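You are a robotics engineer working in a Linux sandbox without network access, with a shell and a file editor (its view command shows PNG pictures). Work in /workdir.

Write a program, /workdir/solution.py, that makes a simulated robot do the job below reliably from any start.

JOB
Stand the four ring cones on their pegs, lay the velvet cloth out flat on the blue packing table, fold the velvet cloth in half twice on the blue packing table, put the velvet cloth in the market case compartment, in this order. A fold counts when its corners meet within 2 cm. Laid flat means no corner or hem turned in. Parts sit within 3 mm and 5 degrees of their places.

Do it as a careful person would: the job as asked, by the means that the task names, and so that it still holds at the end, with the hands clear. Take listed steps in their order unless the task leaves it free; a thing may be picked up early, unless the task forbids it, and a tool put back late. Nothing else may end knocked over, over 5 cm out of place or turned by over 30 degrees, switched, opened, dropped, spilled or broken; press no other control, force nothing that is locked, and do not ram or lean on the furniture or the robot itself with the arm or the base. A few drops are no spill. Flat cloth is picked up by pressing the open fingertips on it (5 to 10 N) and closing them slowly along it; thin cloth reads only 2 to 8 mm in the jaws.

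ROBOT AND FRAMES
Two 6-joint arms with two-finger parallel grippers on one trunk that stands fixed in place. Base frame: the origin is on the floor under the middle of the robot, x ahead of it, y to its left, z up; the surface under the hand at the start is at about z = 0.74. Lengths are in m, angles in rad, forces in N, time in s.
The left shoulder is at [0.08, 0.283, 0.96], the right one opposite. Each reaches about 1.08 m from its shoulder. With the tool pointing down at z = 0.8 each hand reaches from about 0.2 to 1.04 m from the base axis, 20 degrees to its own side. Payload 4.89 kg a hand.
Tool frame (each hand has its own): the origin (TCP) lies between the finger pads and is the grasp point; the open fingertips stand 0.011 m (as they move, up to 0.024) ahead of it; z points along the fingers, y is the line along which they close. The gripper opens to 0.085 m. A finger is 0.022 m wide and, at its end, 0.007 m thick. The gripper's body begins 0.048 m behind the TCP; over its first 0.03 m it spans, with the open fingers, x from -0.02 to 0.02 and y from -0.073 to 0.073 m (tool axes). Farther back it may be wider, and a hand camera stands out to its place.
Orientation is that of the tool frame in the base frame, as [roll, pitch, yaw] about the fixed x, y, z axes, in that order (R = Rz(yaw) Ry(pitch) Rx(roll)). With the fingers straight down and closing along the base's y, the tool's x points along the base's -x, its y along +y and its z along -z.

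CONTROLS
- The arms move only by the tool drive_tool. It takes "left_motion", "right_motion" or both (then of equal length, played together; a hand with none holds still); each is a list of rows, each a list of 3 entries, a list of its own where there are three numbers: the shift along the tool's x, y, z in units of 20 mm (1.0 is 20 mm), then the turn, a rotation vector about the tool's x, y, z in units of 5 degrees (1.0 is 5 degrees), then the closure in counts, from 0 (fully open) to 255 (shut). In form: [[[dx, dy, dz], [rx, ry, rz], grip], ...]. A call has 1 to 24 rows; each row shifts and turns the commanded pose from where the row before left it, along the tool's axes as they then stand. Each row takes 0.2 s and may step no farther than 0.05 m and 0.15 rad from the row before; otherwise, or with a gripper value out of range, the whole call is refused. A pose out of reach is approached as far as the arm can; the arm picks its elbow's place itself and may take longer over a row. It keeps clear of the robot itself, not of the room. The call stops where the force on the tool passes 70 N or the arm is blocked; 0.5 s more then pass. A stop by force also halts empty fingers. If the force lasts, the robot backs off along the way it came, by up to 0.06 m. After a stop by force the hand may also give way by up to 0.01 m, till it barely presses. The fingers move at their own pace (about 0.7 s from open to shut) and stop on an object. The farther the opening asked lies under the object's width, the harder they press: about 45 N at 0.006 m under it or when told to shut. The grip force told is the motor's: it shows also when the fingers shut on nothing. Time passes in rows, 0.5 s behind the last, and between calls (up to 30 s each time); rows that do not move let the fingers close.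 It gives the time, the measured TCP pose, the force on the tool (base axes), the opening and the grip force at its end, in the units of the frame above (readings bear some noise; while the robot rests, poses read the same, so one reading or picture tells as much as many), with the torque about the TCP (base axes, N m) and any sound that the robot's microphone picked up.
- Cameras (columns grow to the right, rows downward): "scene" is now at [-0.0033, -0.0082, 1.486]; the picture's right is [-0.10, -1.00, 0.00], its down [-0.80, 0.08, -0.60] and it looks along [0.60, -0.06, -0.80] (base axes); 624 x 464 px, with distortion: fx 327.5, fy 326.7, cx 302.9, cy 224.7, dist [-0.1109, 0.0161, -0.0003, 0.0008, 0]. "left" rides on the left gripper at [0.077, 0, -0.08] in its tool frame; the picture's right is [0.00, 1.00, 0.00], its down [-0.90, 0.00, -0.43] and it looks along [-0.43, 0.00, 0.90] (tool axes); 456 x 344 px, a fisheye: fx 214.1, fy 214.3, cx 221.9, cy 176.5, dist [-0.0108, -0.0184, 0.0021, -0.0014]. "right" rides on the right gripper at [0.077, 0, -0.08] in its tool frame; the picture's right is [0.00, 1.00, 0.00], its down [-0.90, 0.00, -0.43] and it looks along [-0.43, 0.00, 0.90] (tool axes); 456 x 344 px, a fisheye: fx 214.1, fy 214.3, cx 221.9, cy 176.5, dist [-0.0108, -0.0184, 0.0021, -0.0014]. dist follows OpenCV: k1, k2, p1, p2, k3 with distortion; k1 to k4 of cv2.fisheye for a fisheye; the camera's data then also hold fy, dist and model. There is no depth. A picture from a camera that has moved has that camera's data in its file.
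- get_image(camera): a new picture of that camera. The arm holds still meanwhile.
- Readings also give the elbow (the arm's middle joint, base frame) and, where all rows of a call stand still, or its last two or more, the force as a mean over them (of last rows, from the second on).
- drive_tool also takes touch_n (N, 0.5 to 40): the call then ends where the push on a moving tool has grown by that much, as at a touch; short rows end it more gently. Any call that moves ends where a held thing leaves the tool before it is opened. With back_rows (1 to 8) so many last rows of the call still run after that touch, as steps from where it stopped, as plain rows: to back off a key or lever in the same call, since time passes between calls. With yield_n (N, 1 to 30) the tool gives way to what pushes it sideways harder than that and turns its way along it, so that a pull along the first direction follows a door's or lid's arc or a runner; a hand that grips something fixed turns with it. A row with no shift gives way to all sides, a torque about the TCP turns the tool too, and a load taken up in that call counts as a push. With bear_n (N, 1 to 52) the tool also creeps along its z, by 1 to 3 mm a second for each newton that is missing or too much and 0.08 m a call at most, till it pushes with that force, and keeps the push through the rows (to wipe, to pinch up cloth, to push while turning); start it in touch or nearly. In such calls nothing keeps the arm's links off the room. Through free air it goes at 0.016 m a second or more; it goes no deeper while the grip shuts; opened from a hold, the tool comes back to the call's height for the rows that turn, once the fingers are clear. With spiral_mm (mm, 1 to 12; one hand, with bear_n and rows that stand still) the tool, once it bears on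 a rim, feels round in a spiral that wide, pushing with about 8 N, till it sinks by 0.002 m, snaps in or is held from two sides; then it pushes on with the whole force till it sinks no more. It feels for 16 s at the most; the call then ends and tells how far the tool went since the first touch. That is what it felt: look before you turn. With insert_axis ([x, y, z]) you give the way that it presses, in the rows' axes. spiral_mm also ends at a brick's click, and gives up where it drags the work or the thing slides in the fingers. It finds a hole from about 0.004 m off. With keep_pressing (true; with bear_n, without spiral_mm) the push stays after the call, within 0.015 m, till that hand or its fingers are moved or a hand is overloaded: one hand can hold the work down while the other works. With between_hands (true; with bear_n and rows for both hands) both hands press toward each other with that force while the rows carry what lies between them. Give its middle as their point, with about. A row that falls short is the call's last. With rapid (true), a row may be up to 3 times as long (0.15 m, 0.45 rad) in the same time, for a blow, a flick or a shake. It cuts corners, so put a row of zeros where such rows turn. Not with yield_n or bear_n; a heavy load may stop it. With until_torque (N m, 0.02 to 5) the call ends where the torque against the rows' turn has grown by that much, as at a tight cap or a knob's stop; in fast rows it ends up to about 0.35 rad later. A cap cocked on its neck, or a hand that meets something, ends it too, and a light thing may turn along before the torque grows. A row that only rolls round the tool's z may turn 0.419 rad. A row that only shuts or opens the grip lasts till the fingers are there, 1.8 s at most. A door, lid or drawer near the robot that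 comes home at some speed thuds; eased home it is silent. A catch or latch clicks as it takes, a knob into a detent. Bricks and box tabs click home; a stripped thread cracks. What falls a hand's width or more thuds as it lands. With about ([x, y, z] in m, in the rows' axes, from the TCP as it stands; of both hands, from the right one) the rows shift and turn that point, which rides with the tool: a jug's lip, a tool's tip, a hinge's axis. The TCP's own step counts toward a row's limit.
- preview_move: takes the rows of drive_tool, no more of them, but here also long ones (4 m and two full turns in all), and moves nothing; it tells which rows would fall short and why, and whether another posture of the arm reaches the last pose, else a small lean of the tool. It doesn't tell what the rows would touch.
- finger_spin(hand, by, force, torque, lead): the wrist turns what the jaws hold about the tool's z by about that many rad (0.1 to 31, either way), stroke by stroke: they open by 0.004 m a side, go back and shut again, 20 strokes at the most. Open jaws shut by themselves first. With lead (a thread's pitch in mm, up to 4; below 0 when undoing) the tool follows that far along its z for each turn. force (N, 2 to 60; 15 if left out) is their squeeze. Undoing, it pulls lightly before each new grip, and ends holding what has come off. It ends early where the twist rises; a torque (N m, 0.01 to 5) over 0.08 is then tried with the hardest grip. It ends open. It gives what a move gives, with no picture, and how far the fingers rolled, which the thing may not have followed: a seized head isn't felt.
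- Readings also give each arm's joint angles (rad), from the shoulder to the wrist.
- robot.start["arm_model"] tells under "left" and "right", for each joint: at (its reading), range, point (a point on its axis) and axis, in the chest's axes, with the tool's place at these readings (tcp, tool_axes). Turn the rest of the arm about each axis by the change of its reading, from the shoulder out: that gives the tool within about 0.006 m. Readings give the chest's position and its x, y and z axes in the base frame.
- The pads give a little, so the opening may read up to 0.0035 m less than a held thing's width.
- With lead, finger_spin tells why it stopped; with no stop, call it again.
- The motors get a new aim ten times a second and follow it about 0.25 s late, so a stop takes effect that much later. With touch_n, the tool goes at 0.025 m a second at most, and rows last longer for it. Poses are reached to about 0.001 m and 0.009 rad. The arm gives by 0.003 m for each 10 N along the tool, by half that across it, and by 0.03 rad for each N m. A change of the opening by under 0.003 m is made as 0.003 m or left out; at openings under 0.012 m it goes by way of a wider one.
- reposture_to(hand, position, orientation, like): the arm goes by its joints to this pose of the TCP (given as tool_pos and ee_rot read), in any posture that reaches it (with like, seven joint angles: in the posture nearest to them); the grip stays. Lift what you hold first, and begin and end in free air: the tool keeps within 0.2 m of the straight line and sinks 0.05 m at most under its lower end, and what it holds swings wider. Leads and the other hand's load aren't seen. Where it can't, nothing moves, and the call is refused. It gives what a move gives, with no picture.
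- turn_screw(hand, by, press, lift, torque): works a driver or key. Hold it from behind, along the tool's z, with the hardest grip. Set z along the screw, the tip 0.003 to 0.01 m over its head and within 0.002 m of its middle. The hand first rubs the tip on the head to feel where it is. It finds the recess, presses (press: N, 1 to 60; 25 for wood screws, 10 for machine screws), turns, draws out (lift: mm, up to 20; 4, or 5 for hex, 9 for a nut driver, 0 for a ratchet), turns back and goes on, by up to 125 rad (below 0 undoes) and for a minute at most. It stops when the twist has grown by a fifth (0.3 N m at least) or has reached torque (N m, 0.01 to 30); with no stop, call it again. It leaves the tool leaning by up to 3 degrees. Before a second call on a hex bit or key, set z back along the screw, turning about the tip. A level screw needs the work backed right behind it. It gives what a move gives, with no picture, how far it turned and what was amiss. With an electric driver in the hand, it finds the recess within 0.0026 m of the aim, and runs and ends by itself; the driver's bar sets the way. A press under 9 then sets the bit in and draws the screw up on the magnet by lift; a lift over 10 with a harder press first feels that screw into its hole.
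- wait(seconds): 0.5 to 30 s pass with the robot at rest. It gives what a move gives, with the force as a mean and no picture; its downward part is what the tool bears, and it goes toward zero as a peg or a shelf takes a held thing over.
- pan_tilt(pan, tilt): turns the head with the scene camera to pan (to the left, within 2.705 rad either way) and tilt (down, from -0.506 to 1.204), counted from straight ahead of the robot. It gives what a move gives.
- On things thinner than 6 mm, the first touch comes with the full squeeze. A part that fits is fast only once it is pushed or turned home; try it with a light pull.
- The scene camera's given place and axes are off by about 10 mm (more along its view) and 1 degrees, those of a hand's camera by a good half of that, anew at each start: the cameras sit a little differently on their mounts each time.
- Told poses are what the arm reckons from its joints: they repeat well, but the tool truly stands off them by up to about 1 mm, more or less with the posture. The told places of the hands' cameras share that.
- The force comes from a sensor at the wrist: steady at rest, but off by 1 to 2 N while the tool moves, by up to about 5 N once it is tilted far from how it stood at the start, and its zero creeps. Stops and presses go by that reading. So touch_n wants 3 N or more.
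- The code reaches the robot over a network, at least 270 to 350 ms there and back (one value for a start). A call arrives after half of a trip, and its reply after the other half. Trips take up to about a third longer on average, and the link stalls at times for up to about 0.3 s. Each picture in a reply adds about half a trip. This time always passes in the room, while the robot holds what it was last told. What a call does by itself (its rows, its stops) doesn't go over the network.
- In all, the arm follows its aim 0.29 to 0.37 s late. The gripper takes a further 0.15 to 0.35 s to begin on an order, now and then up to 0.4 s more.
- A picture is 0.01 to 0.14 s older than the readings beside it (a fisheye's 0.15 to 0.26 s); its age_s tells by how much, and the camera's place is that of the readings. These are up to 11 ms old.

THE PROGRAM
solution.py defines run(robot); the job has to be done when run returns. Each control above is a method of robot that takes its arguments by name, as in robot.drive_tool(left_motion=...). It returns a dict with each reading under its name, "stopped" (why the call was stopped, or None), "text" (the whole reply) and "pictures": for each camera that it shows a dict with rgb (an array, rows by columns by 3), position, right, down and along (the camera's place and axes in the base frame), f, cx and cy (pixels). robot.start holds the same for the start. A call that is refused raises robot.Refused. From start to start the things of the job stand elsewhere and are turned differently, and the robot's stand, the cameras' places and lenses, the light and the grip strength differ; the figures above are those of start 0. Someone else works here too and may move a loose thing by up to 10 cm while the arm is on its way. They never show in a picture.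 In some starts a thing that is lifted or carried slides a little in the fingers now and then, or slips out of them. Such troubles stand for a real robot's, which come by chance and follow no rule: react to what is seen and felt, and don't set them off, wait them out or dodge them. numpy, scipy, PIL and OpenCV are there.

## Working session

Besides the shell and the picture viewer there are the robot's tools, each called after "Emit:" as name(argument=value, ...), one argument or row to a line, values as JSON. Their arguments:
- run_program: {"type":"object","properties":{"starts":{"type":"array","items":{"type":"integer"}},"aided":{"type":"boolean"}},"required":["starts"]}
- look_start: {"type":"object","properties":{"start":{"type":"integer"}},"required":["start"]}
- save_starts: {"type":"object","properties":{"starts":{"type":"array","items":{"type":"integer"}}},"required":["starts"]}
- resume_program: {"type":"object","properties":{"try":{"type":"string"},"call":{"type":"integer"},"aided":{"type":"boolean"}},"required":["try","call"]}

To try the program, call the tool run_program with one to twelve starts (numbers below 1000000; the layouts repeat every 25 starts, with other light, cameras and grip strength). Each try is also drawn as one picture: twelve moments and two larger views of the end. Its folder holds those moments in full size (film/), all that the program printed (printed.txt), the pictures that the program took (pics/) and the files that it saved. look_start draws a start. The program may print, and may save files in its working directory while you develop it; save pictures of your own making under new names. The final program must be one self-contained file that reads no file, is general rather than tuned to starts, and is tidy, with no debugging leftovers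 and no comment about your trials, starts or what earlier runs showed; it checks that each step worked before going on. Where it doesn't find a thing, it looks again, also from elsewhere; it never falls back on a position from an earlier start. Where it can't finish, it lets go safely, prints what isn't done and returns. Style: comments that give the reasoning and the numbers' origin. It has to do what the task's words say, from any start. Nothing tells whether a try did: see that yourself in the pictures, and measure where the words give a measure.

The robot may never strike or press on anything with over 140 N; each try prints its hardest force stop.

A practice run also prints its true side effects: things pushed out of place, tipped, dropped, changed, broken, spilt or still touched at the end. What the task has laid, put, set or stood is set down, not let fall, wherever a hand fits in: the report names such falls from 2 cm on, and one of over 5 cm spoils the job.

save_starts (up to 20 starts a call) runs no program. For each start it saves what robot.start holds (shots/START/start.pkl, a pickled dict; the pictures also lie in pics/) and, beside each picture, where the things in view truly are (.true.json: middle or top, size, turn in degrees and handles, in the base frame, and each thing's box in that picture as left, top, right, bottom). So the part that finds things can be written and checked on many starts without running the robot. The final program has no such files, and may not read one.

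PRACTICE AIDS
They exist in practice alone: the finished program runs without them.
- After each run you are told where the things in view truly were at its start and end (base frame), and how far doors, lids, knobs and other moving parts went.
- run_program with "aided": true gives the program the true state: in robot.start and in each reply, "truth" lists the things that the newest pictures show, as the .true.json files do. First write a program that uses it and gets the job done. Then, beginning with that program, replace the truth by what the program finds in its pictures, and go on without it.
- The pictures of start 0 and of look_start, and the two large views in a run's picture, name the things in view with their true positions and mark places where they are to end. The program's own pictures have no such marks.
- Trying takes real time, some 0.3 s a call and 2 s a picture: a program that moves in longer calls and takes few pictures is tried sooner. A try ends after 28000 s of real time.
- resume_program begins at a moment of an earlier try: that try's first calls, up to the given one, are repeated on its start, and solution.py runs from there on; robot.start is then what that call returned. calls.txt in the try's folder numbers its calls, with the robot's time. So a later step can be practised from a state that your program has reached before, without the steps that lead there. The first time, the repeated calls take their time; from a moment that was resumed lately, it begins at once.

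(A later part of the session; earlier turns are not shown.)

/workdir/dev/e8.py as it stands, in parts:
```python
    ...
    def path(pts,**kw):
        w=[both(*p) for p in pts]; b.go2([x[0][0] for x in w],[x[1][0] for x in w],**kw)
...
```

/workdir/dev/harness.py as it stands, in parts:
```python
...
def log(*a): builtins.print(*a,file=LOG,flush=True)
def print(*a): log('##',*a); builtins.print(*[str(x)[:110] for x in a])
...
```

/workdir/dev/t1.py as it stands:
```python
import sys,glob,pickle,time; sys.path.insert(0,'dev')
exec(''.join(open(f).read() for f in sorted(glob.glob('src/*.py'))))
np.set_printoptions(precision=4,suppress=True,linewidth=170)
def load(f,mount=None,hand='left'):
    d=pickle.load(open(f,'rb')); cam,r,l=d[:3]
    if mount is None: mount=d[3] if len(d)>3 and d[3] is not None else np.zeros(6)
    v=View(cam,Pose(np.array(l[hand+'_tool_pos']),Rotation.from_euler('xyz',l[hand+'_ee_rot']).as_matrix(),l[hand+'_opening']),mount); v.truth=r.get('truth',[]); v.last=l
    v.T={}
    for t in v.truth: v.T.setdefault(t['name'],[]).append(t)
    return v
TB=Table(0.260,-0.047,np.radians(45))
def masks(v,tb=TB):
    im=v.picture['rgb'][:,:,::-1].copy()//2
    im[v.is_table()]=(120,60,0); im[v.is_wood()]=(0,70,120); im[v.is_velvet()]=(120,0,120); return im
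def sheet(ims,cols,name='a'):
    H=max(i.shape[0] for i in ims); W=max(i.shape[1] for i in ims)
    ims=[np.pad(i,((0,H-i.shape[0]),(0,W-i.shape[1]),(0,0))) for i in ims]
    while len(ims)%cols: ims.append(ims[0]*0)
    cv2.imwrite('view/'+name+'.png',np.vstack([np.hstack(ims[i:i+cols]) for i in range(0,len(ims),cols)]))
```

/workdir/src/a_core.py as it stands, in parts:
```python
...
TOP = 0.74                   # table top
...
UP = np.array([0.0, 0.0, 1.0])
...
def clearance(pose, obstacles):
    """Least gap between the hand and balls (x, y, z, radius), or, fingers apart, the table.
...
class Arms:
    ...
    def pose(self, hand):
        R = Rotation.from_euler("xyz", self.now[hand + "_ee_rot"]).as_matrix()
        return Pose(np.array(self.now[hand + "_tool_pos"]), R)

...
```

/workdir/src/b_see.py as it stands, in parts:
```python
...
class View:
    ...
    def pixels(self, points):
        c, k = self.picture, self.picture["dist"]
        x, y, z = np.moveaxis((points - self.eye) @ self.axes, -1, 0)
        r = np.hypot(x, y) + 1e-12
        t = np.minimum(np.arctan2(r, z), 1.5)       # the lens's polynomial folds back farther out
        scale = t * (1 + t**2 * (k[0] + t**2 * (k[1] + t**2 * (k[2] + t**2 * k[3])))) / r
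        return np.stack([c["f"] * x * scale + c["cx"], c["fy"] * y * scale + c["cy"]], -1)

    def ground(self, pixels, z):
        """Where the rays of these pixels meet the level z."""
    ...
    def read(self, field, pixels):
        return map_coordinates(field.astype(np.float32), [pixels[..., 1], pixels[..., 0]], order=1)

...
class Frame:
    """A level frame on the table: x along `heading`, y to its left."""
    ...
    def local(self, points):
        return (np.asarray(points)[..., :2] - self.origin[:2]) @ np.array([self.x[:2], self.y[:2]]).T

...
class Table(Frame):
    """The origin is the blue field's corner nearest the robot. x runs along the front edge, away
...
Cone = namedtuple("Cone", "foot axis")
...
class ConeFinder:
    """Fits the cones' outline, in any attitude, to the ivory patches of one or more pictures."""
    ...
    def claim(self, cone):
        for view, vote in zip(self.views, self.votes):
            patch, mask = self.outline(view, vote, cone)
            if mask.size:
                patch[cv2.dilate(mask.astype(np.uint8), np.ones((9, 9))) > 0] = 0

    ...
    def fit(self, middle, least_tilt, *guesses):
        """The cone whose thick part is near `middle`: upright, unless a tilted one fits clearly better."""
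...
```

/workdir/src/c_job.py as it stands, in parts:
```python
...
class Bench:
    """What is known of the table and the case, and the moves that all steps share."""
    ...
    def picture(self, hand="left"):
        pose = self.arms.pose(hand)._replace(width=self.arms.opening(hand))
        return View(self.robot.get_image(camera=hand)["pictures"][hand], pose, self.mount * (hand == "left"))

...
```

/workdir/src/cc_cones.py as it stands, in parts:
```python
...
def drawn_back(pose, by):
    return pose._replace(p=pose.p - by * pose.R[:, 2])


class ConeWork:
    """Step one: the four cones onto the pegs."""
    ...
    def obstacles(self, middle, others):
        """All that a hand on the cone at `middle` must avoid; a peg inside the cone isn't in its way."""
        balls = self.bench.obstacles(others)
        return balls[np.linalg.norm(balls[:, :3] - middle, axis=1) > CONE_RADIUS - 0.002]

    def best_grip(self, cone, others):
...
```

Emit:
run_program(
  starts=[1000,1001,1002,1003,1005,1006,1008,1010,1013,1016,1019,1023],
  aided=true,
)

```text
start 1000: the program ran to its end; ended at 506 s after 242 calls; force stops 0; side effects: none; picture: runs/066_start1000/film.png
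truly, at the start (base frame, m): market case middle [0.651, 0.161, 0.756], turned -134.0 degrees; ring cone middle [0.792, 0.075, 0.786], turned 134.0 degrees; ring cone middle [0.746, 0.03, 0.786], turned 134.0 degrees; ring cone middle [0.7, -0.015, 0.786], turned 134.0 degrees; ring cone middle [0.655, -0.059, 0.786], turned 134.0 degrees; velvet cloth middle [0.949, 0.301, 0.755], its own corners [[0.97, 0.364, 0.741], [0.883, 0.323, 0.741], [0.879, 0.163, 0.741], [1.029, 0.34, 0.741]], 35% lying open; blue packing table top [0.902, 0.23, 0.74], turned 135.0 degrees; market case compartment top [0.624, 0.133, 0.746], turned -134.0 degrees; grey cone board middle [0.723, 0.008, 0.743], turned -136.0 degrees
truly, at the end (base frame, m): market case middle [0.649, 0.16, 0.756], turned -134.0 degrees; ring cone middle [0.698, 0.248, 0.786], turned -124.0 degrees; ring cone middle [0.661, 0.284, 0.786], turned -86.0 degrees; ring cone middle [0.736, 0.213, 0.786], turned -136.0 degrees; ring cone middle [0.773, 0.177, 0.786], turned -62.0 degrees; velvet cloth middle [0.949, 0.301, 0.755], its own corners [[0.97, 0.364, 0.741], [0.883, 0.323, 0.741], [0.879, 0.163, 0.741], [1.029, 0.34, 0.741]], 35% lying open; blue packing table top [0.902, 0.23, 0.74], turned 135.0 degrees; market case compartment top [0.622, 0.132, 0.746], turned -134.0 degrees; grey cone board middle [0.723, 0.008, 0.743], turned -136.0 degrees
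done

start 1001: the program ran to its end; ended at 394 s after 210 calls; force stops 0; side effects: none; picture: runs/066_start1001/film.png
truly, at the start (base frame, m): market case middle [0.65, 0.161, 0.756], turned -139.0 degrees; ring cone middle [0.883, 0.089, 0.786], turned 148.0 degrees; ring cone middle [0.848, 0.034, 0.786], turned 148.0 degrees; ring cone middle [0.814, -0.02, 0.786], turned 148.0 degrees; ring cone middle [0.78, -0.074, 0.786], turned 148.0 degrees; velvet cloth middle [0.949, 0.301, 0.755], its own corners [[0.97, 0.364, 0.741], [0.883, 0.323, 0.741], [0.879, 0.163, 0.741], [1.029, 0.34, 0.741]], 35% lying open; blue packing table top [0.902, 0.23, 0.74], turned 135.0 degrees; market case compartment top [0.621, 0.135, 0.746], turned -139.0 degrees; grey cone board middle [0.831, 0.007, 0.743], turned -122.0 degrees
truly, at the end (base frame, m): market case middle [0.651, 0.164, 0.756], turned -138.0 degrees; ring cone middle [0.672, 0.288, 0.786], turned 178.0 degrees; ring cone middle [0.707, 0.249, 0.786], turned 131.0 degrees; ring cone middle [0.741, 0.21, 0.786], turned 140.0 degrees; ring cone middle [0.776, 0.171, 0.786], turned 148.0 degrees; velvet cloth middle [0.949, 0.301, 0.755], its own corners [[0.97, 0.364, 0.741], [0.883, 0.323, 0.741], [0.879, 0.163, 0.741], [1.029, 0.34, 0.741]], 35% lying open; blue packing table top [0.902, 0.23, 0.74], turned 135.0 degrees; market case compartment top [0.622, 0.138, 0.746], turned -138.0 degrees; grey cone board middle [0.831, 0.007, 0.743], turned -122.0 degrees
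done

start 1002: the program ran to its end; ended at 384 s after 197 calls; force stops 0; side effects: none; picture: runs/066_start1002/film.png
truly, at the start (base frame, m): market case middle [0.619, 0.114, 0.756], turned -133.0 degrees; ring cone middle [0.862, 0.078, 0.786], turned 135.0 degrees; ring cone middle [0.816, 0.033, 0.786], turned 135.0 degrees; ring cone middle [0.771, -0.012, 0.786], turned 135.0 degrees; ring cone middle [0.725, -0.057, 0.786], turned 135.0 degrees; velvet cloth middle [0.949, 0.301, 0.755], its own corners [[0.97, 0.364, 0.741], [0.883, 0.323, 0.741], [0.879, 0.163, 0.741], [1.029, 0.34, 0.741]], 35% lying open; blue packing table top [0.902, 0.23, 0.74], turned 135.0 degrees; market case compartment top [0.593, 0.085, 0.746], turned -133.0 degrees; grey cone board middle [0.794, 0.011, 0.743], turned -135.0 degrees
truly, at the end (base frame, m): market case middle [0.619, 0.113, 0.756], turned -133.0 degrees; ring cone middle [0.629, 0.238, 0.786], turned -65.0 degrees; ring cone middle [0.667, 0.202, 0.786], turned -135.0 degrees; ring cone middle [0.705, 0.167, 0.786], turned -135.0 degrees; ring cone middle [0.743, 0.132, 0.786], turned 145.0 degrees; velvet cloth middle [0.949, 0.301, 0.755], its own corners [[0.97, 0.364, 0.741], [0.883, 0.323, 0.741], [0.879, 0.163, 0.741], [1.029, 0.34, 0.741]], 35% lying open; blue packing table top [0.902, 0.23, 0.74], turned 135.0 degrees; market case compartment top [0.593, 0.084, 0.746], turned -133.0 degrees; grey cone board middle [0.794, 0.011, 0.743], turned -135.0 degrees
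done

start 1003: the program ran to its end; ended at 196 s after 99 calls; force stops 0; side effects: none; picture: runs/066_start1003/film.png
truly, at the start (base frame, m): market case middle [0.611, 0.132, 0.756], turned -137.0 degrees; ring cone middle [0.868, 0.091, 0.786], turned 140.0 degrees; ring cone middle [0.827, 0.042, 0.786], turned 140.0 degrees; ring cone middle [0.786, -0.007, 0.786], turned 140.0 degrees; ring cone middle [0.745, -0.056, 0.786], turned 140.0 degrees; velvet cloth middle [0.949, 0.301, 0.755], its own corners [[0.97, 0.364, 0.741], [0.883, 0.323, 0.741], [0.879, 0.163, 0.741], [1.029, 0.34, 0.741]], 35% lying open; blue packing table top [0.902, 0.23, 0.74], turned 135.0 degrees; market case compartment top [0.583, 0.105, 0.746], turned -137.0 degrees; grey cone board middle [0.807, 0.017, 0.743], turned -130.0 degrees
truly, at the end (base frame, m): market case middle [0.611, 0.133, 0.756], turned -137.0 degrees; ring cone middle [0.629, 0.257, 0.786], turned 170.0 degrees; ring cone middle [0.664, 0.219, 0.786], turned 130.0 degrees; ring cone middle [0.7, 0.181, 0.786], turned 130.0 degrees; ring cone middle [0.735, 0.143, 0.786], turned 140.0 degrees; velvet cloth middle [0.949, 0.301, 0.755], its own corners [[0.97, 0.364, 0.741], [0.883, 0.323, 0.741], [0.879, 0.163, 0.741], [1.029, 0.34, 0.741]], 35% lying open; blue packing table top [0.902, 0.23, 0.74], turned 135.0 degrees; market case compartment top [0.582, 0.106, 0.746], turned -137.0 degrees; grey cone board middle [0.807, 0.017, 0.743], turned -130.0 degrees
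done

start 1005: the program ran to its end; ended at 288 s after 141 calls; force stops 0; side effects: none; picture: runs/066_start1005/film.png
truly, at the start (base frame, m): market case middle [0.671, 0.18, 0.756], turned -135.0 degrees; ring cone middle [0.9, 0.088, 0.786], turned 141.0 degrees; ring cone middle [0.859, 0.038, 0.786], turned 141.0 degrees; ring cone middle [0.819, -0.012, 0.786], turned 141.0 degrees; ring cone middle [0.778, -0.061, 0.786], turned 141.0 degrees; velvet cloth middle [0.949, 0.301, 0.755], its own corners [[0.97, 0.364, 0.741], [0.883, 0.323, 0.741], [0.879, 0.163, 0.741], [1.029, 0.34, 0.741]], 35% lying open; blue packing table top [0.902, 0.23, 0.74], turned 135.0 degrees; market case compartment top [0.643, 0.152, 0.746], turned -135.0 degrees; grey cone board middle [0.839, 0.013, 0.743], turned -129.0 degrees
truly, at the end (base frame, m): market case middle [0.67, 0.18, 0.756], turned -135.0 degrees; ring cone middle [0.684, 0.305, 0.786], turned 171.0 degrees; ring cone middle [0.721, 0.268, 0.786], turned 131.0 degrees; ring cone middle [0.758, 0.231, 0.786], turned -178.0 degrees; ring cone middle [0.794, 0.194, 0.786], turned 141.0 degrees; velvet cloth middle [0.949, 0.301, 0.755], its own corners [[0.97, 0.364, 0.741], [0.883, 0.323, 0.741], [0.879, 0.163, 0.741], [1.029, 0.34, 0.741]], 35% lying open; blue packing table top [0.902, 0.23, 0.74], turned 135.0 degrees; market case compartment top [0.643, 0.153, 0.746], turned -135.0 degrees; grey cone board middle [0.839, 0.013, 0.743], turned -129.0 degrees
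done

start 1006: the program ran to its end; ended at 417 s after 202 calls; force stops 0; side effects: none; picture: runs/066_start1006/film.png
truly, at the start (base frame, m): market case middle [0.632, 0.122, 0.756], turned -138.0 degrees; ring cone middle [0.857, 0.073, 0.786], turned 143.0 degrees; ring cone middle [0.819, 0.022, 0.786], turned 143.0 degrees; ring cone middle [0.781, -0.029, 0.786], turned 143.0 degrees; ring cone middle [0.743, -0.081, 0.786], turned 143.0 degrees; velvet cloth middle [0.949, 0.301, 0.755], its own corners [[0.97, 0.364, 0.741], [0.883, 0.323, 0.741], [0.879, 0.163, 0.741], [1.029, 0.34, 0.741]], 35% lying open; blue packing table top [0.902, 0.23, 0.74], turned 135.0 degrees; market case compartment top [0.603, 0.096, 0.746], turned -138.0 degrees; grey cone board middle [0.8, -0.004, 0.743], turned -127.0 degrees
truly, at the end (base frame, m): market case middle [0.63, 0.123, 0.756], turned -138.0 degrees; ring cone middle [0.65, 0.247, 0.786], turned -168.0 degrees; ring cone middle [0.684, 0.209, 0.786], turned -98.0 degrees; ring cone middle [0.72, 0.17, 0.786], turned 133.0 degrees; ring cone middle [0.755, 0.132, 0.786], turned 143.0 degrees; velvet cloth middle [0.949, 0.301, 0.755], its own corners [[0.97, 0.364, 0.741], [0.883, 0.323, 0.741], [0.879, 0.163, 0.741], [1.029, 0.34, 0.741]], 35% lying open; blue packing table top [0.902, 0.23, 0.74], turned 135.0 degrees; market case compartment top [0.601, 0.097, 0.746], turned -138.0 degrees; grey cone board middle [0.8, -0.004, 0.743], turned -127.0 degrees
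done

start 1008: the program ran to its end; ended at 515 s after 234 calls; force stops 0; side effects: none; picture: runs/066_start1008/film.png
truly, at the start (base frame, m): market case middle [0.643, 0.166, 0.756], turned -137.0 degrees; ring cone middle [0.87, 0.102, 0.786], turned 153.0 degrees; ring cone middle [0.84, 0.045, 0.786], turned 153.0 degrees; ring cone middle [0.811, -0.012, 0.786], turned 153.0 degrees; ring cone middle [0.782, -0.069, 0.786], turned 153.0 degrees; velvet cloth middle [0.949, 0.301, 0.755], its own corners [[0.97, 0.364, 0.741], [0.883, 0.323, 0.741], [0.879, 0.163, 0.741], [1.029, 0.34, 0.741]], 35% lying open; blue packing table top [0.902, 0.23, 0.74], turned 135.0 degrees; market case compartment top [0.614, 0.14, 0.746], turned -137.0 degrees; grey cone board middle [0.826, 0.017, 0.743], turned -117.0 degrees
truly, at the end (base frame, m): market case middle [0.682, 0.199, 0.756], turned -130.0 degrees; ring cone middle [0.687, 0.324, 0.786], turned 177.0 degrees; ring cone middle [0.726, 0.291, 0.786], turned 139.0 degrees; ring cone middle [0.766, 0.257, 0.786], turned 139.0 degrees; ring cone middle [0.805, 0.224, 0.786], turned -103.0 degrees; velvet cloth middle [0.949, 0.301, 0.755], its own corners [[0.97, 0.364, 0.741], [0.883, 0.323, 0.741], [0.879, 0.163, 0.741], [1.029, 0.34, 0.741]], 35% lying open; blue packing table top [0.902, 0.23, 0.74], turned 135.0 degrees; market case compartment top [0.657, 0.17, 0.746], turned -130.0 degrees; grey cone board middle [0.826, 0.017, 0.743], turned -117.0 degrees
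done

start 1010: the program ran to its end; ended at 1105 s after 518 calls; force stops 0; side effects: none; picture: runs/066_start1010/film.png
truly, at the start (base frame, m): market case middle [0.62, 0.135, 0.756], turned -137.0 degrees; ring cone middle [0.881, 0.029, 0.786], turned 121.0 degrees; ring cone middle [0.826, -0.004, 0.786], turned 121.0 degrees; ring cone middle [0.771, -0.036, 0.786], turned 121.0 degrees; ring cone middle [0.716, -0.069, 0.786], turned 121.0 degrees; velvet cloth middle [0.949, 0.301, 0.755], its own corners [[0.97, 0.364, 0.741], [0.883, 0.323, 0.741], [0.879, 0.163, 0.741], [1.029, 0.34, 0.741]], 35% lying open; blue packing table top [0.902, 0.23, 0.74], turned 135.0 degrees; market case compartment top [0.592, 0.109, 0.746], turned -137.0 degrees; grey cone board middle [0.799, -0.02, 0.743], turned -149.0 degrees
truly, at the end (base frame, m): market case middle [0.614, 0.135, 0.756], turned -135.0 degrees; ring cone middle [0.628, 0.259, 0.786], turned -174.0 degrees; ring cone middle [0.622, 0.075, 0.761], turned 147.0 degrees; ring cone middle [0.712, 0.206, 0.761], turned 52.0 degrees; ring cone middle [0.716, -0.069, 0.786], turned 121.0 degrees; velvet cloth middle [0.949, 0.301, 0.755], its own corners [[0.97, 0.364, 0.741], [0.883, 0.323, 0.741], [0.879, 0.163, 0.741], [1.029, 0.34, 0.741]], 35% lying open; blue packing table top [0.902, 0.23, 0.74], turned 135.0 degrees; market case compartment top [0.586, 0.107, 0.746], turned -135.0 degrees; grey cone board middle [0.799, -0.02, 0.743], turned -149.0 degrees
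CRASH SystemError('dev time cap')

start 1013: the program ran to its end; ended at 441 s after 206 calls; force stops 0; side effects: none; picture: runs/066_start1013/film.png
truly, at the start (base frame, m): market case middle [0.635, 0.139, 0.756], turned -129.0 degrees; ring cone middle [0.876, 0.061, 0.786], turned 123.0 degrees; ring cone middle [0.822, 0.026, 0.786], turned 123.0 degrees; ring cone middle [0.768, -0.009, 0.786], turned 123.0 degrees; ring cone middle [0.715, -0.044, 0.786], turned 123.0 degrees; velvet cloth middle [0.949, 0.301, 0.755], its own corners [[0.97, 0.364, 0.741], [0.883, 0.323, 0.741], [0.879, 0.163, 0.741], [1.029, 0.34, 0.741]], 35% lying open; blue packing table top [0.902, 0.23, 0.74], turned 135.0 degrees; market case compartment top [0.61, 0.109, 0.746], turned -129.0 degrees; grey cone board middle [0.795, 0.008, 0.743], turned -147.0 degrees
truly, at the end (base frame, m): market case middle [0.625, 0.147, 0.756], turned -128.0 degrees; ring cone middle [0.665, 0.24, 0.786], turned 126.0 degrees; ring cone middle [0.624, 0.273, 0.786], turned -31.0 degrees; ring cone middle [0.706, 0.209, 0.786], turned 133.0 degrees; ring cone middle [0.747, 0.177, 0.786], turned 131.0 degrees; velvet cloth middle [0.949, 0.301, 0.755], its own corners [[0.97, 0.364, 0.741], [0.883, 0.323, 0.741], [0.879, 0.163, 0.741], [1.029, 0.34, 0.741]], 35% lying open; blue packing table top [0.902, 0.23, 0.74], turned 135.0 degrees; market case compartment top [0.601, 0.116, 0.746], turned -128.0 degrees; grey cone board middle [0.795, 0.008, 0.743], turned -147.0 degrees
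done

start 1016: the program ran to its end; ended at 661 s after 307 calls; force stops 0; side effects: none; picture: runs/066_start1016/film.png
truly, at the start (base frame, m): market case middle [0.638, 0.148, 0.756], turned -136.0 degrees; ring cone middle [0.89, 0.094, 0.786], turned 133.0 degrees; ring cone middle [0.843, 0.051, 0.786], turned 133.0 degrees; ring cone middle [0.796, 0.007, 0.786], turned 133.0 degrees; ring cone middle [0.749, -0.036, 0.786], turned 133.0 degrees; velvet cloth middle [0.949, 0.301, 0.755], its own corners [[0.97, 0.364, 0.741], [0.883, 0.323, 0.741], [0.879, 0.163, 0.741], [1.029, 0.34, 0.741]], 35% lying open; blue packing table top [0.902, 0.23, 0.74], turned 135.0 degrees; market case compartment top [0.61, 0.121, 0.746], turned -136.0 degrees; grey cone board middle [0.82, 0.029, 0.743], turned -137.0 degrees
truly, at the end (base frame, m): market case middle [0.636, 0.144, 0.756], turned -136.0 degrees; ring cone middle [0.652, 0.268, 0.786], turned 168.0 degrees; ring cone middle [0.688, 0.23, 0.786], turned -29.0 degrees; ring cone middle [0.725, 0.194, 0.786], turned 133.0 degrees; ring cone middle [0.761, 0.155, 0.786], turned 132.0 degrees; velvet cloth middle [0.949, 0.301, 0.755], its own corners [[0.97, 0.364, 0.741], [0.883, 0.323, 0.741], [0.879, 0.163, 0.741], [1.029, 0.34, 0.741]], 35% lying open; blue packing table top [0.902, 0.23, 0.74], turned 135.0 degrees; market case compartment top [0.608, 0.117, 0.746], turned -136.0 degrees; grey cone board middle [0.82, 0.029, 0.743], turned -137.0 degrees
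done

start 1019: the program ran to its end; ended at 730 s after 351 calls; force stops 0; side effects: none; picture: runs/066_start1019/film.png
truly, at the start (base frame, m): market case middle [0.603, 0.124, 0.756], turned -134.0 degrees; ring cone middle [0.882, 0.034, 0.786], turned 110.0 degrees; ring cone middle [0.822, 0.012, 0.786], turned 110.0 degrees; ring cone middle [0.762, -0.011, 0.786], turned 110.0 degrees; ring cone middle [0.702, -0.033, 0.786], turned 110.0 degrees; velvet cloth middle [0.949, 0.301, 0.755], its own corners [[0.97, 0.364, 0.741], [0.883, 0.323, 0.741], [0.879, 0.163, 0.741], [1.029, 0.34, 0.741]], 35% lying open; blue packing table top [0.902, 0.23, 0.74], turned 135.0 degrees; market case compartment top [0.576, 0.096, 0.746], turned -134.0 degrees; grey cone board middle [0.792, 0.001, 0.743], turned -160.0 degrees
truly, at the end (base frame, m): market case middle [0.604, 0.125, 0.756], turned -134.0 degrees; ring cone middle [0.691, 0.177, 0.786], turned -81.0 degrees; ring cone middle [0.616, 0.25, 0.786], turned 136.0 degrees; ring cone middle [0.653, 0.213, 0.786], turned 178.0 degrees; ring cone middle [0.728, 0.141, 0.786], turned 110.0 degrees; velvet cloth middle [0.949, 0.301, 0.755], its own corners [[0.97, 0.364, 0.741], [0.883, 0.323, 0.741], [0.879, 0.163, 0.741], [1.029, 0.34, 0.741]], 35% lying open; blue packing table top [0.902, 0.23, 0.74], turned 135.0 degrees; market case compartment top [0.577, 0.097, 0.746], turned -134.0 degrees; grey cone board middle [0.792, 0.001, 0.743], turned -160.0 degrees
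done

start 1023: the program ran to its end; ended at 215 s after 104 calls; force stops 0; side effects: none; picture: runs/066_start1023/film.png
truly, at the start (base frame, m): market case middle [0.654, 0.142, 0.756], turned -136.0 degrees; ring cone middle [0.857, 0.074, 0.786], turned 127.0 degrees; ring cone middle [0.806, 0.036, 0.786], turned 127.0 degrees; ring cone middle [0.754, -0.003, 0.786], turned 127.0 degrees; ring cone middle [0.703, -0.041, 0.786], turned 127.0 degrees; velvet cloth middle [0.949, 0.301, 0.755], its own corners [[0.97, 0.364, 0.741], [0.883, 0.323, 0.741], [0.879, 0.163, 0.741], [1.029, 0.34, 0.741]], 35% lying open; blue packing table top [0.902, 0.23, 0.74], turned 135.0 degrees; market case compartment top [0.626, 0.115, 0.746], turned -136.0 degrees; grey cone board middle [0.78, 0.017, 0.743], turned -143.0 degrees
truly, at the end (base frame, m): market case middle [0.652, 0.144, 0.756], turned -136.0 degrees; ring cone middle [0.668, 0.268, 0.786], turned 173.0 degrees; ring cone middle [0.704, 0.231, 0.786], turned -143.0 degrees; ring cone middle [0.74, 0.194, 0.786], turned -143.0 degrees; ring cone middle [0.777, 0.157, 0.786], turned 122.0 degrees; velvet cloth middle [0.949, 0.301, 0.755], its own corners [[0.97, 0.364, 0.741], [0.883, 0.323, 0.741], [0.879, 0.163, 0.741], [1.029, 0.34, 0.741]], 35% lying open; blue packing table top [0.902, 0.23, 0.74], turned 135.0 degrees; market case compartment top [0.624, 0.116, 0.746], turned -136.0 degrees; grey cone board middle [0.78, 0.017, 0.743], turned -143.0 degrees
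done
```

```bash
cd /workdir; cat > dev/cs.sh <<'E'
#!/bin/bash
cd /workdir; for d in runs/$1_start*; do echo "${d##*start}: $(grep -E '^## (DROP|close|take |stood|rolled|cones, try|seat|CASE NOT)' $d/log.txt | sed -E 's/^## DROP.*/D/; s/^## close \(.*\], ([0-9]+), ([0-9]+)\).*/c\1:\2/; s/^## take ([0-9.]+) w.*/t/; s/^## stood.*/UP/; s/^## rolled.*/roll/; s/^## seat True.*/S/; s/^## seat False.*/sF/; s/^## cones, trying again: something slipped.*/!sl/; s/^## cones, trying again: the jaws.*/!jaws/; s/^## cones, trying again: (.{0,28}).*/!\1/; s/^## CASE NOT.*/CNP/' | tr '\n' ' ')"; done
E
chmod +x dev/cs.sh; dev/cs.sh 066
```

```text
1000: t D !sl t S c61:55 t UP t D !sl t D !sl t S t S t D !sl c90:90 t UP c90:90 t UP t S 
1001: t S t D !sl t D !sl c90:90 t UP c90:91 t UP t D !sl t S t D !sl t S t S 
1002: t D !sl t D !sl c90:90 !jaws c90:91 t UP t D !sl t D !sl t S t S t S 
1003: t S t S t S t S 
1005: t D !sl t S t D !sl t D !sl t S t S 
1006: t D !sl c41:39 t UP t S t D !sl t D !sl t D !sl t S t S t S 
1008: t D !sl t D !sl t S t S t S t D !sl c42:42 t UP t D !sl t sF !a cone didn't find its peg t S 
1010: t D !sl t D !sl c90:90 roll c90:90 roll c90:90 t !sl c90:90 t UP t !sl D t D !sl c67:63 t UP t S c90:90 t UP t !sl c77:75 !jaws c75:75 !jaws c76:75 !jaws c76:75 !jaws c76:76 !jaws c77:76 !jaws t !sl t S c90:90 roll c90:90 !jaws c90:90 !jaws c90:90 !jaws c76:76 t UP 
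1013: t D !sl t D !sl t D !sl t CNP D !sl t S c52:48 t UP t S t S t S 
1016: t S t D !sl t D !sl t D !sl c76:76 !jaws c76:76 !jaws c77:76 !jaws c76:76 !jaws c77:76 !jaws c77:76 t UP c90:90 t UP t S t S t S 
1019: t D !sl t D !sl t D !sl c90:90 t UP t D !sl t S t !sl c31:30 t UP c80:0 !jaws c0:0 t S c65:63 t !sl c77:76 t UP c90:91 t UP t S t !sl t S 
1023: t S t S t S t D !sl 
```

```bash
cd /workdir; cat > dev/t20.py <<'E'
# list grips of fallen cones: cone in case frame, result
import sys,re; sys.path.insert(0,'dev')
from t1 import *
d='runs/'+sys.argv[1]; L=open(d+'/log.txt').read().split('\n'); pics=[]
for i,l in enumerate(L):
    m=re.match(r'## case \[([^\]]*)\]',l)
    if m: case=Frame(*map(float,m[1].split()))
    m=re.match(r'## close (.*) pic (\d+)',l)
    if m:
        n=int(m[2])-1; v=load('%s/p%02d.pkl'%(d,n))
        T=[(np.round(np.r_[case.local(np.array(t['centre'])),t['centre'][2]-TOP]*1000).astype(int).tolist(),t['tilt']) for t in v.T['ring cone'] if t['tilt']>5]
        nxt=[]
        for k in L[i+1:]:
            if k.startswith('## case'): break
            if k.startswith('call') and ('touch_n' in k): nxt.append('T'+('!' if 'touch' in k.split(')')[-1] or 'push' in k.split(')')[-1] else ''))
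            elif k.startswith('call'): nxt.append(re.search(r'\]\), ([0-9.]+),',k)[1][2:5])
            elif k.startswith('##'): nxt.append(k[3:9]); 
            if len(nxt)>8: break
        print(n,m[1],T,' '.join(nxt))
E
python3 dev/t20.py 066_start1010; python3 dev/t20.py 066_start1016; python3 dev/t20.py 066_start1019
```

```text
Traceback (most recent call last):
  File "/workdir/dev/t20.py", line 16, in <module>
    elif k.startswith('call'): nxt.append(re.search(r'\]\), ([0-9.]+),',k)[1][2:5])
                                          ~~~~~~~~~~~~~~~~~~~~~~~~~~~~~~~~^^^
TypeError: 'NoneType' object is not subscriptable
Traceback (most recent call last):
  File "/workdir/dev/t20.py", line 16, in <module>
    elif k.startswith('call'): nxt.append(re.search(r'\]\), ([0-9.]+),',k)[1][2:5])
                                          ~~~~~~~~~~~~~~~~~~~~~~~~~~~~~~~~^^^
TypeError: 'NoneType' object is not subscriptable
Traceback (most recent call last):
  File "/workdir/dev/t20.py", line 16, in <module>
    elif k.startswith('call'): nxt.append(re.search(r'\]\), ([0-9.]+),',k)[1][2:5])
                                          ~~~~~~~~~~~~~~~~~~~~~~~~~~~~~~~~^^^
TypeError: 'NoneType' object is not subscriptable
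```

```bash
cd /workdir; grep -n -A14 "^## close" runs/066_start1016/log.txt | grep -v "own" | sed -n 1,10p | cut -c1-260; python3 - <<'E'
s=open('/workdir/dev/t20.py').read()
s=s.replace("""nxt.append(re.search(r'\\]\\), ([0-9.]+),',k)[1][2:5])""","""nxt.append(re.search(r'\\]\\s*\\)?, ([0-9.]+),',k)[1][2:5])""")
open('/workdir/dev/t20.py','w').write(s)
E
python3 dev/t20.py 066_start1010; python3 dev/t20.py 066_start1016; python3 dev/t20.py 066_start1019
```

```text
175:## close ([-1.1, -1.4, 3.9], 76, 76) pic 30
176-call 105 t 217.2 {} ([0.677, 0.3161, 0.9499], 0.0562, 0.0, [-0.3, -0.1, 0.7]) 
178-call 106 t 221.7 {} ([0.7305, 0.3102, 0.8567], 0.0323, 0.0, [0.4, -1.1, 1.4]) 
180-call 107 t 222.8 {} ([0.7258, 0.3071, 0.8471], 0.0323, 0.1, [0.8, -0.2, 1.7]) 
182-call 108 t 226.6 {'touch_n': 6} ([0.7025, 0.2818, 0.7973], 0.0323, 0.0, [0.1, -0.7, 2.1]) stopped in row 7 (left hand): the force on the tool changed by as much as was asked; the commanded pose now lies on the row's line, as far along as the tool got
184-call 109 t 228.3 {} ([0.7302, 0.3115, 0.8559], 0.0323, 0.0, [0.3, -0.2, 0.7]) 
186-## cones, trying again: the jaws didn't get round a cone
187-call 110 t 229.8 {} ([0.73, 0.3114, 0.8559], 0.0464, 0.1, [0.3, -0.4, 0.8]) ([0.2795, -0.2705, 1.0492], 0.0851, 0.0, [-0.2, 0.3, 0.3]) 
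189-call 111 t 231.4 {} ([0.7304, 0.3116, 0.9501], 0.0464, 0.1, [0.5, -0.3, 1.0]) ([0.2796, -0.2705, 1.0492], 0.0851, 0.0, [0.1, 0.3, 0.2]) 
--
19 ([-0.1, -0.5, 0.0], 90, 90) [([-24, -86, 21], 90)] 010 0 T 0 0 0 rolled 075 085
25 ([0.2, -0.7, 0.0], 90, 90) [([-26, -78, 21], 90)] 009 0 T 0 0 0 rolled 075 084
31 ([0.2, -0.5, 0.0], 90, 90) [([-26, -74, 21], 90)] 038 038 T 029 029 take 0 0 cones, 045
37 ([0.3, -1.4, 0.0], 90, 90) [([11, -73, 21], 90)] 039 039 T 030 029 take 0 029 T 042
52 ([-1.0, -1.3, 2.7], 67, 63) [([47, 93, 37], 63), ([-41, -66, 21], 90)] 051 034 034 T 022 022 take 0 022 T
63 ([-0.9, -1.0, 0.0], 90, 90) [([-41, -66, 21], 90)] 066 044 044 044 T 029 029 take 0 029
74 ([-1.2, -1.2, 4.5], 77, 75) [([106, 50, 30], 75)] 052 032 032 T 032 cones, 046 046 085
80 ([-1.1, -1.5, 3.5], 75, 75) [([106, 50, 30], 75)] 053 034 034 T 034 cones, 046 046 085
86 ([-0.9, -1.4, 4.3], 76, 75) [([106, 50, 30], 75)] 047 026 026 T 023 cones, 046 046 085
92 ([-0.1, -1.4, 3.6], 76, 75) [([105, 50, 30], 75)] 045 045 T 030 0 046 046 cones, 058
98 ([-1.1, -1.2, 4.0], 76, 76) [([106, 50, 30], 76)] 053 034 034 T 031 cones, 046 046 085
104 ([-0.0, -2.0, 2.8], 77, 76) [([105, 51, 30], 76)] 032 032 T 032 cones, 045 045 085 084
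119 ([-0.0, -1.3, 0.0], 90, 90) [([105, 51, 30], 76), ([113, -19, 21], 90)] 0 T 0 0 0 rolled 085
125 ([-0.3, -1.3, 0.0], 90, 90) [([105, 51, 30], 76), ([120, -18, 21], 90)] 037 037 T 037 cones, 049 049 085 085
131 ([0.0, -1.4, 0.0], 90, 90) [([105, 51, 30], 76), ([120, -18, 21], 90)] 025 025 T 025 cones, 045 045 085 085
137 ([-0.3, -1.4, 0.0], 90, 90) [([105, 50, 30], 76), ([120, -18, 21], 90)] 039 039 T 039 cones, 051 051 085 085
143 ([-0.5, -1.4, 4.2], 76, 76) [([105, 50, 30], 76), ([120, -18, 21], 90)] 024 024 T 022 022 take 0 022 022 T
29 ([-1.1, -1.4, 3.9], 76, 76) [([106, 48, 30], 76)] 056 032 032 T 032 cones, 046 046 085
35 ([-1.4, -1.7, 3.8], 76, 76) [([105, 48, 30], 76)] 055 031 031 T 031 cones, 046 046 085
41 ([-1.2, -1.5, 3.8], 77, 76) [([105, 48, 30], 76)] 032 031 T 032 cones, 046 046 085 083
47 ([-0.5, -2.3, 3.6], 76, 76) [([105, 50, 30], 76)] 054 033 033 T 033 cones, 046 046 046
53 ([-1.0, -2.1, 3.3], 77, 76) [([105, 49, 30], 76)] 051 025 025 T 025 cones, 046 046 046
59 ([-0.8, -2.3, 3.4], 77, 76) [([105, 49, 30], 76)] 032 032 T 022 022 take 0 022 022 T
65 ([-0.2, -1.9, 0.0], 90, 90) [([-35, -44, 21], 90)] 045 045 T 030 029 take 0 029 T 041
24 ([-1.0, 1.8, 0.0], 90, 90) [([14, 90, 37], 63), ([-36, 8, 21], 90)] 045 045 T 029 029 take 0 029 T 042
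43 ([-1.4, 1.5, 1.8], 31, 30) [([15, 89, 37], 63), ([48, -22, 48], 30)] 06 048 048 T 029 029 take 0 029 T
49 ([-0.4, 28.7, -9.0], 80, 0) [([14, 89, 37], 63)] 055 046 046 T 029 0 046 046 cones,
55 ([-1.5, 2.0, 0.0], 0, 0) [([14, 89, 37], 63)] 046 046 T 030 029 take 0 029 029 029
63 ([-1.2, 1.1, 4.0], 65, 63) [([15, 90, 37], 63)] 046 046 T 030 029 take 0 0 cones, 046
69 ([-1.4, 2.4, 4.2], 77, 76) [([29, 24, 30], 76)] 046 046 T 030 029 take 0 029 029 T
75 ([-0.7, 1.8, 0.0], 90, 91) [([-75, -45, 21], 91)] 046 046 T 029 029 take 0 029 T 042
```

```bash
cd /workdir; cat > dev/t21.py <<'E'
import sys,re; sys.path.insert(0,'dev')
from t1 import *
ims=[]
for f in sys.argv[1:]:
    v=load('runs/'+f+'.pkl'); c=[t['centre'] for t in v.T['ring cone'] if t['tilt']>5] or [v.ground(np.array([222.,150]),TOP)]
    x,y=v.pixels(np.mean(c,axis=0)).astype(int); x0,y0=max(0,x-80),max(0,y-90)
    im=cv2.resize(v.picture['rgb'][y0:y0+160,x0:x0+160,::-1],None,fx=2,fy=2,interpolation=cv2.INTER_CUBIC); im=(255*(im/255.)**0.75).astype(np.uint8); cv2.putText(im,f[9:],(3,12),0,0.4,(0,255,255),1); ims.append(im)
sheet(ims,4)
E
python3 dev/t21.py 066_start1016/p28 066_start1016/p29 066_start1010/p124 066_start1010/p125 066_start1019/p47 066_start1019/p49 066_start1019/p63 066_start1010/p52
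```

```text
(no output)
```

View /workdir/view/a.png

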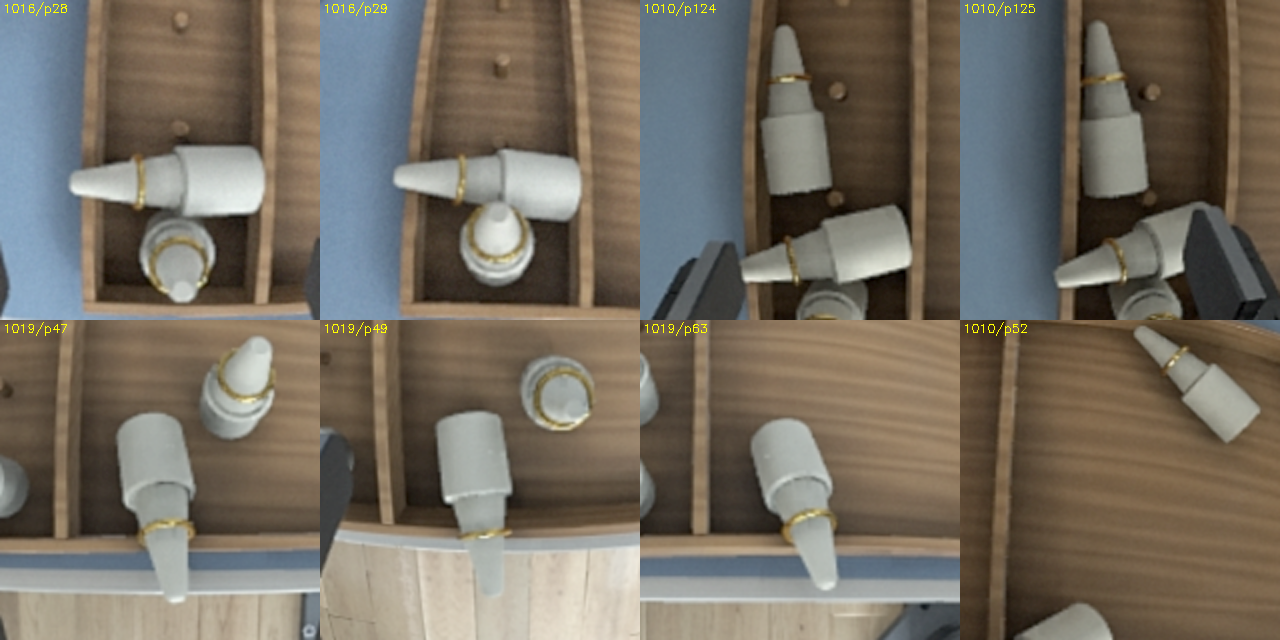

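```bash
cd /workdir; cat > dev/t22.py <<'E'
import sys,re,types; sys.path.insert(0,'dev')
from t1 import *
d='runs/'+sys.argv[1]; L=open(d+'/log.txt').read().split('\n')
b=Bench.__new__(Bench); b.arms=None; w=ConeWork(b)
for i,l in enumerate(L):
    m=re.match(r'## case \[([^\]]*)\] table \[([^\]]*)\]',l)
    if m: b.case=case=Frame(*map(float,m[1].split())); b.table=Table(*map(float,m[2].split()))
    m=re.match(r'## close (.*) pic (\d+)',l)
    if m and int(sys.argv[2])<=int(m[2])<=int(sys.argv[3]):
        n=int(m[2])-1; vs=[load('%s/p%02d.pkl'%(d,k)) for k in (n-2,n-1,n)]; T=sum([v.T['ring cone'] for v in vs],[])
        others=[Cone(np.array(t['centre'])-0.04*UP,UP) for t in vs[0].T['ring cone'] if t['tilt']<5]
        f=ConeFinder(vs,b.table)
        for o in others: f.claim(o)
        t=[t for t in T if 70<t['tilt']<80][0]; c=np.array(t['centre']); cone=f.fit(c-0.02*case.x,0.17)
        g=w.best_grip(cone,others); w.failed.append(g.pose); ob=w.obstacles(cone.foot+0.02*cone.axis,others)
        k=[k for k in L[i+1:i+14] if 'touch_n' in k][0]; p=np.array(eval(re.search(r'\((\[.*?\])',k)[1])); F=re.findall(r'\[[^\]]*\]',k)[1]
        loc=lambda p:np.round(np.r_[case.local(p),p[2]-TOP]*1000).astype(int); dirn=lambda v:np.round([v@case.x,v@case.y,v[2]],2)
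        print(n,'foot',loc(cone.foot),dirn(cone.axis),'across',g.across,'w %.3f'%g.pose.width,'goal',loc(g.pose.p),'stop',loc(p),'z',dirn(g.pose.R[:,2]),'y',dirn(g.pose.R[:,1]),'room',[round(1000*clearance(drawn_back(g.pose,x),ob),1) for x in (0,0.01,0.02,0.03,0.045)],F)
E
python3 dev/t22.py 066_start1016 29 61
```

```text
29 foot [65 47 25] [0.98 0.02 0.22] across 0.0166 w 0.033 goal [136  49  49] stop [141  49  57] z [-0.58 -0.01 -0.82] y [ 0.02 -1.    0.  ] room [np.float64(-2.1), np.float64(0.3), np.float64(9.8), np.float64(19.8), np.float64(32.3)] [0.1, -0.7, 2.1]
35 foot [64 47 24] [0.97 0.03 0.23] across 0.0166 w 0.025 goal [136  49  50] stop [141  49  57] z [-0.57 -0.02 -0.82] y [ 0.03 -1.    0.  ] room [np.float64(-1.6), np.float64(0.2), np.float64(9.4), np.float64(19.3), np.float64(31.5)] [0.5, -0.2, 2.6]
41 foot [64 47 24] [0.97 0.03 0.24] across 0.024 w 0.033 goal [121  39  45] stop [119  36  60] z [-0.44  0.51 -0.74] y [ 0.18 -0.76 -0.62] room [np.float64(-3.5), np.float64(-2.7), np.float64(-2.7), np.float64(-0.4), np.float64(11.8)] [-0.2, 0.3, 1.4]
47 foot [64 48 25] [0.97 0.02 0.23] across 0.024 w 0.033 goal [119  51  49] stop [129  60  67] z [-0.41 -0.41 -0.82] y [-0.09 -0.87  0.49] room [np.float64(-5.5), np.float64(-5.5), np.float64(-4.3), np.float64(1.2), np.float64(10.2)] [0.2, -0.3, 0.5]
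53 foot [64 47 25] [0.97 0.02 0.22] across 0.0166 w 0.026 goal [126  52  51] stop [139  57  63] z [ 0.01  0.   -1.  ] y [-0.02  1.    0.  ] room [np.float64(-3.5), np.float64(0.5), np.float64(3.3), np.float64(5.0), np.float64(8.9)] [0.7, -0.5, 0.8]
59 foot [64 48 24] [0.97 0.01 0.22] across 0.0166 w 0.026 goal [126  43  50] stop [125  49  55] z [ 0.01  0.17 -0.99] y [-0.05  0.98  0.17] room [np.float64(-3.8), np.float64(0.7), np.float64(4.1), np.float64(10.3), np.float64(15.7)] [0.1, -0.3, 1.2]
```

```bash
cd /workdir; grep -h "^## close" runs/04[5-9]*/log.txt runs/05*/log.txt runs/06[156]*/log.txt | python3 -c "
import sys,re,ast
out=[]
for l in sys.stdin:
    e,a,b=ast.literal_eval(re.search(r'\(.*\)',l)[0])
    if a not in (0,90) or abs(a-b)>10: out.append((a,b,e[2]) if abs(e[0])+abs(e[1])<8 else (a,b,e))
print(out)"; grep -n "^## take\|^## DROP\|slipped" runs/066_start1010/log.txt runs/066_start1019/log.txt | cut -d: -f3- | cut -c4-70 | tr '\n' '|'
```

```text
take 0.03 w 0.046 o 0.0297 lean 4 z 0.043 call 25|DROP [0.0544 0.0768] 0.091 call 29|cones, trying again: something slipped from the fingers|take 0.03 w 0.046 o 0.0297 lean 0 z 0.042 call 46|DROP [ 0.0405 -0.0262] 0.09 call 48|cones, trying again: something slipped from the fingers|take 0.03 w 0.039 o 0.0297 lean 36 z 0.034 call 107|cones, trying again: something slipped from the fingers|take 0.03 w 0.039 o 0.0297 lean 36 z 0.034 call 128|take 0.03 w 0.046 o 0.0299 lean 0 z 0.042 call 144|cones, trying again: something slipped from the fingers|DROP [-0.0578  0.0012] 0.09 call 146|take 0.03 w 0.046 o 0.0299 lean 0 z 0.042 call 161|DROP [0.0982 0.0781] 0.09 call 165|cones, trying again: something slipped from the fingers|take 0.0166 w 0.033 o 0.0224 lean 13 z 0.061 call 186|take 0.03 w 0.046 o 0.0297 lean 0 z 0.042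 call 203|take 0.03 w 0.046 o 0.0299 lean 36 z 0.034 call 231|take 0.03 w 0.046 o 0.0299 lean 0 z 0.042 call 248|cones, trying again: something slipped from the fingers|take 0.03 w 0.046 o 0.0297 lean 0 z 0.042 call 393|cones, trying again: something slipped from the fingers|take 0.03 w 0.046 o 0.0299 lean 0 z 0.042 call 410|take 0.0166 w 0.025 o 0.0224 lean 2 z 0.052 call 512|take 0.03 w 0.046 o 0.0299 lean 4 z 0.043 call 25|DROP [0.0325 0.0773] 0.09 call 29|cones, trying again: something slipped from the fingers|take 0.03 w 0.046 o 0.0299 lean 0 z 0.042 call 46|DROP [ 0.0579 -0.1181] 0.091 call 48|cones, trying again: something slipped from the fingers|take 0.03 w 0.046 o 0.0299 lean 0 z 0.036 call 64|DROP [0.0334 0.0782] 0.09 call 68|cones, trying again: something slipped from the fingers|take 0.03 w 0.046 o 0.0299 lean 36 z 0.034 call 88|take 0.03 w 0.046 o 0.0297 lean 0 z 0.042 call 104|DROP [-0.0165  0.002 ] 0.144 call 106|cones, trying again: something slipped from the fingers|take 0.03 w 0.046 o 0.0299 lean 0 z 0.042 call 121|take 0.03 w 0.046 o 0.0299 lean 0 z 0.042 call 143|cones, trying again: something slipped from the fingers|take 0.03 w 0.046 o 0.0297 lean 15 z 0.05 call 167|take 0.03 w 0.046 o 0.0299 lean 0 z 0.042 call 214|take 0.03 w 0.046 o 0.0299 lean 35 z 0.046 call 239|cones, trying again: something slipped from the fingers|take 0.03 w 0.046 o 0.0299 lean 1 z 0.043 call 260|take 0.03 w 0.046 o 0.0297 lean 36 z 0.034 call 283|take 0.03 w 0.046 o 0.0297 lean 0 z 0.042 call 299|take 0.03 w 0.046 o 0.0299 lean 0 z 0.042 call 320|cones, trying again: something slipped from the fingers|take 0.03 w 0.046 o 0.0297 lean 0 z 0.036 call 337|Traceback (most recent call last):
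  File "<string>", line 5, in <module>
    e,a,b=ast.literal_eval(re.search(r'\(.*\)',l)[0])
                           ~~~~~~~~~~~~~~~~~~~~~~^^^
TypeError: 'NoneType' object is not subscriptable
```

```bash
cd /workdir; grep -h "^## close (" runs/045*/log.txt runs/05[35]*/log.txt runs/06[56]*/log.txt | python3 -c "
import sys,re,ast
out=[]
for l in sys.stdin:
    r=ast.literal_eval(re.search(r'\(.*\)',l)[0])
    if len(r)<3: continue
    e,a,b=r
    if a not in (0,90) or abs(a-b)>10: out.append((a,b,e[2]) if abs(e[0])+abs(e[1])<8 else (a,b,e))
print(out)"
```

```text
[(94, 90, 3.7), (95, 91, 3.9), (95, 90, 3.9), (95, 90, 3.7), (98, 91, 6.1), (101, 91, 7.8), (100, 91, 7.0), (99, 91, 6.1), (108, 90, 10.9), (100, 90, 7.9), (102, 90, 7.7), (104, 90, 8.7), (99, 90, 6.7), (104, 90, 8.6), (105, 90, 8.5), (103, 90, 9.0), (104, 90, 7.7), (107, 91, 10.2), (105, 90, 13.6), (102, 91, 7.9), (102, 90, 8.7), (11, 0, [161.0, 118.4, -3.9]), (96, 90, 5.4), (86, 90, 5.4), (90, 101, 1.0), (90, 0, [136.2, 120.4, -31.0]), (71, 76, -0.1), (92, 91, 5.9), (61, 55, 1.6), (41, 39, 4.3), (42, 42, 1.6), (67, 63, 2.7), (77, 75, 4.5), (75, 75, 3.5), (76, 75, 4.3), (76, 75, 3.6), (76, 76, 4.0), (77, 76, 2.8), (76, 76, 4.2), (52, 48, 5.0), (76, 76, 3.9), (76, 76, 3.8), (77, 76, 3.8), (76, 76, 3.6), (77, 76, 3.3), (77, 76, 3.4), (31, 30, 1.8), (80, 0, [-0.4, 28.7, -9.0]), (65, 63, 4.0), (77, 76, 4.2)]
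```

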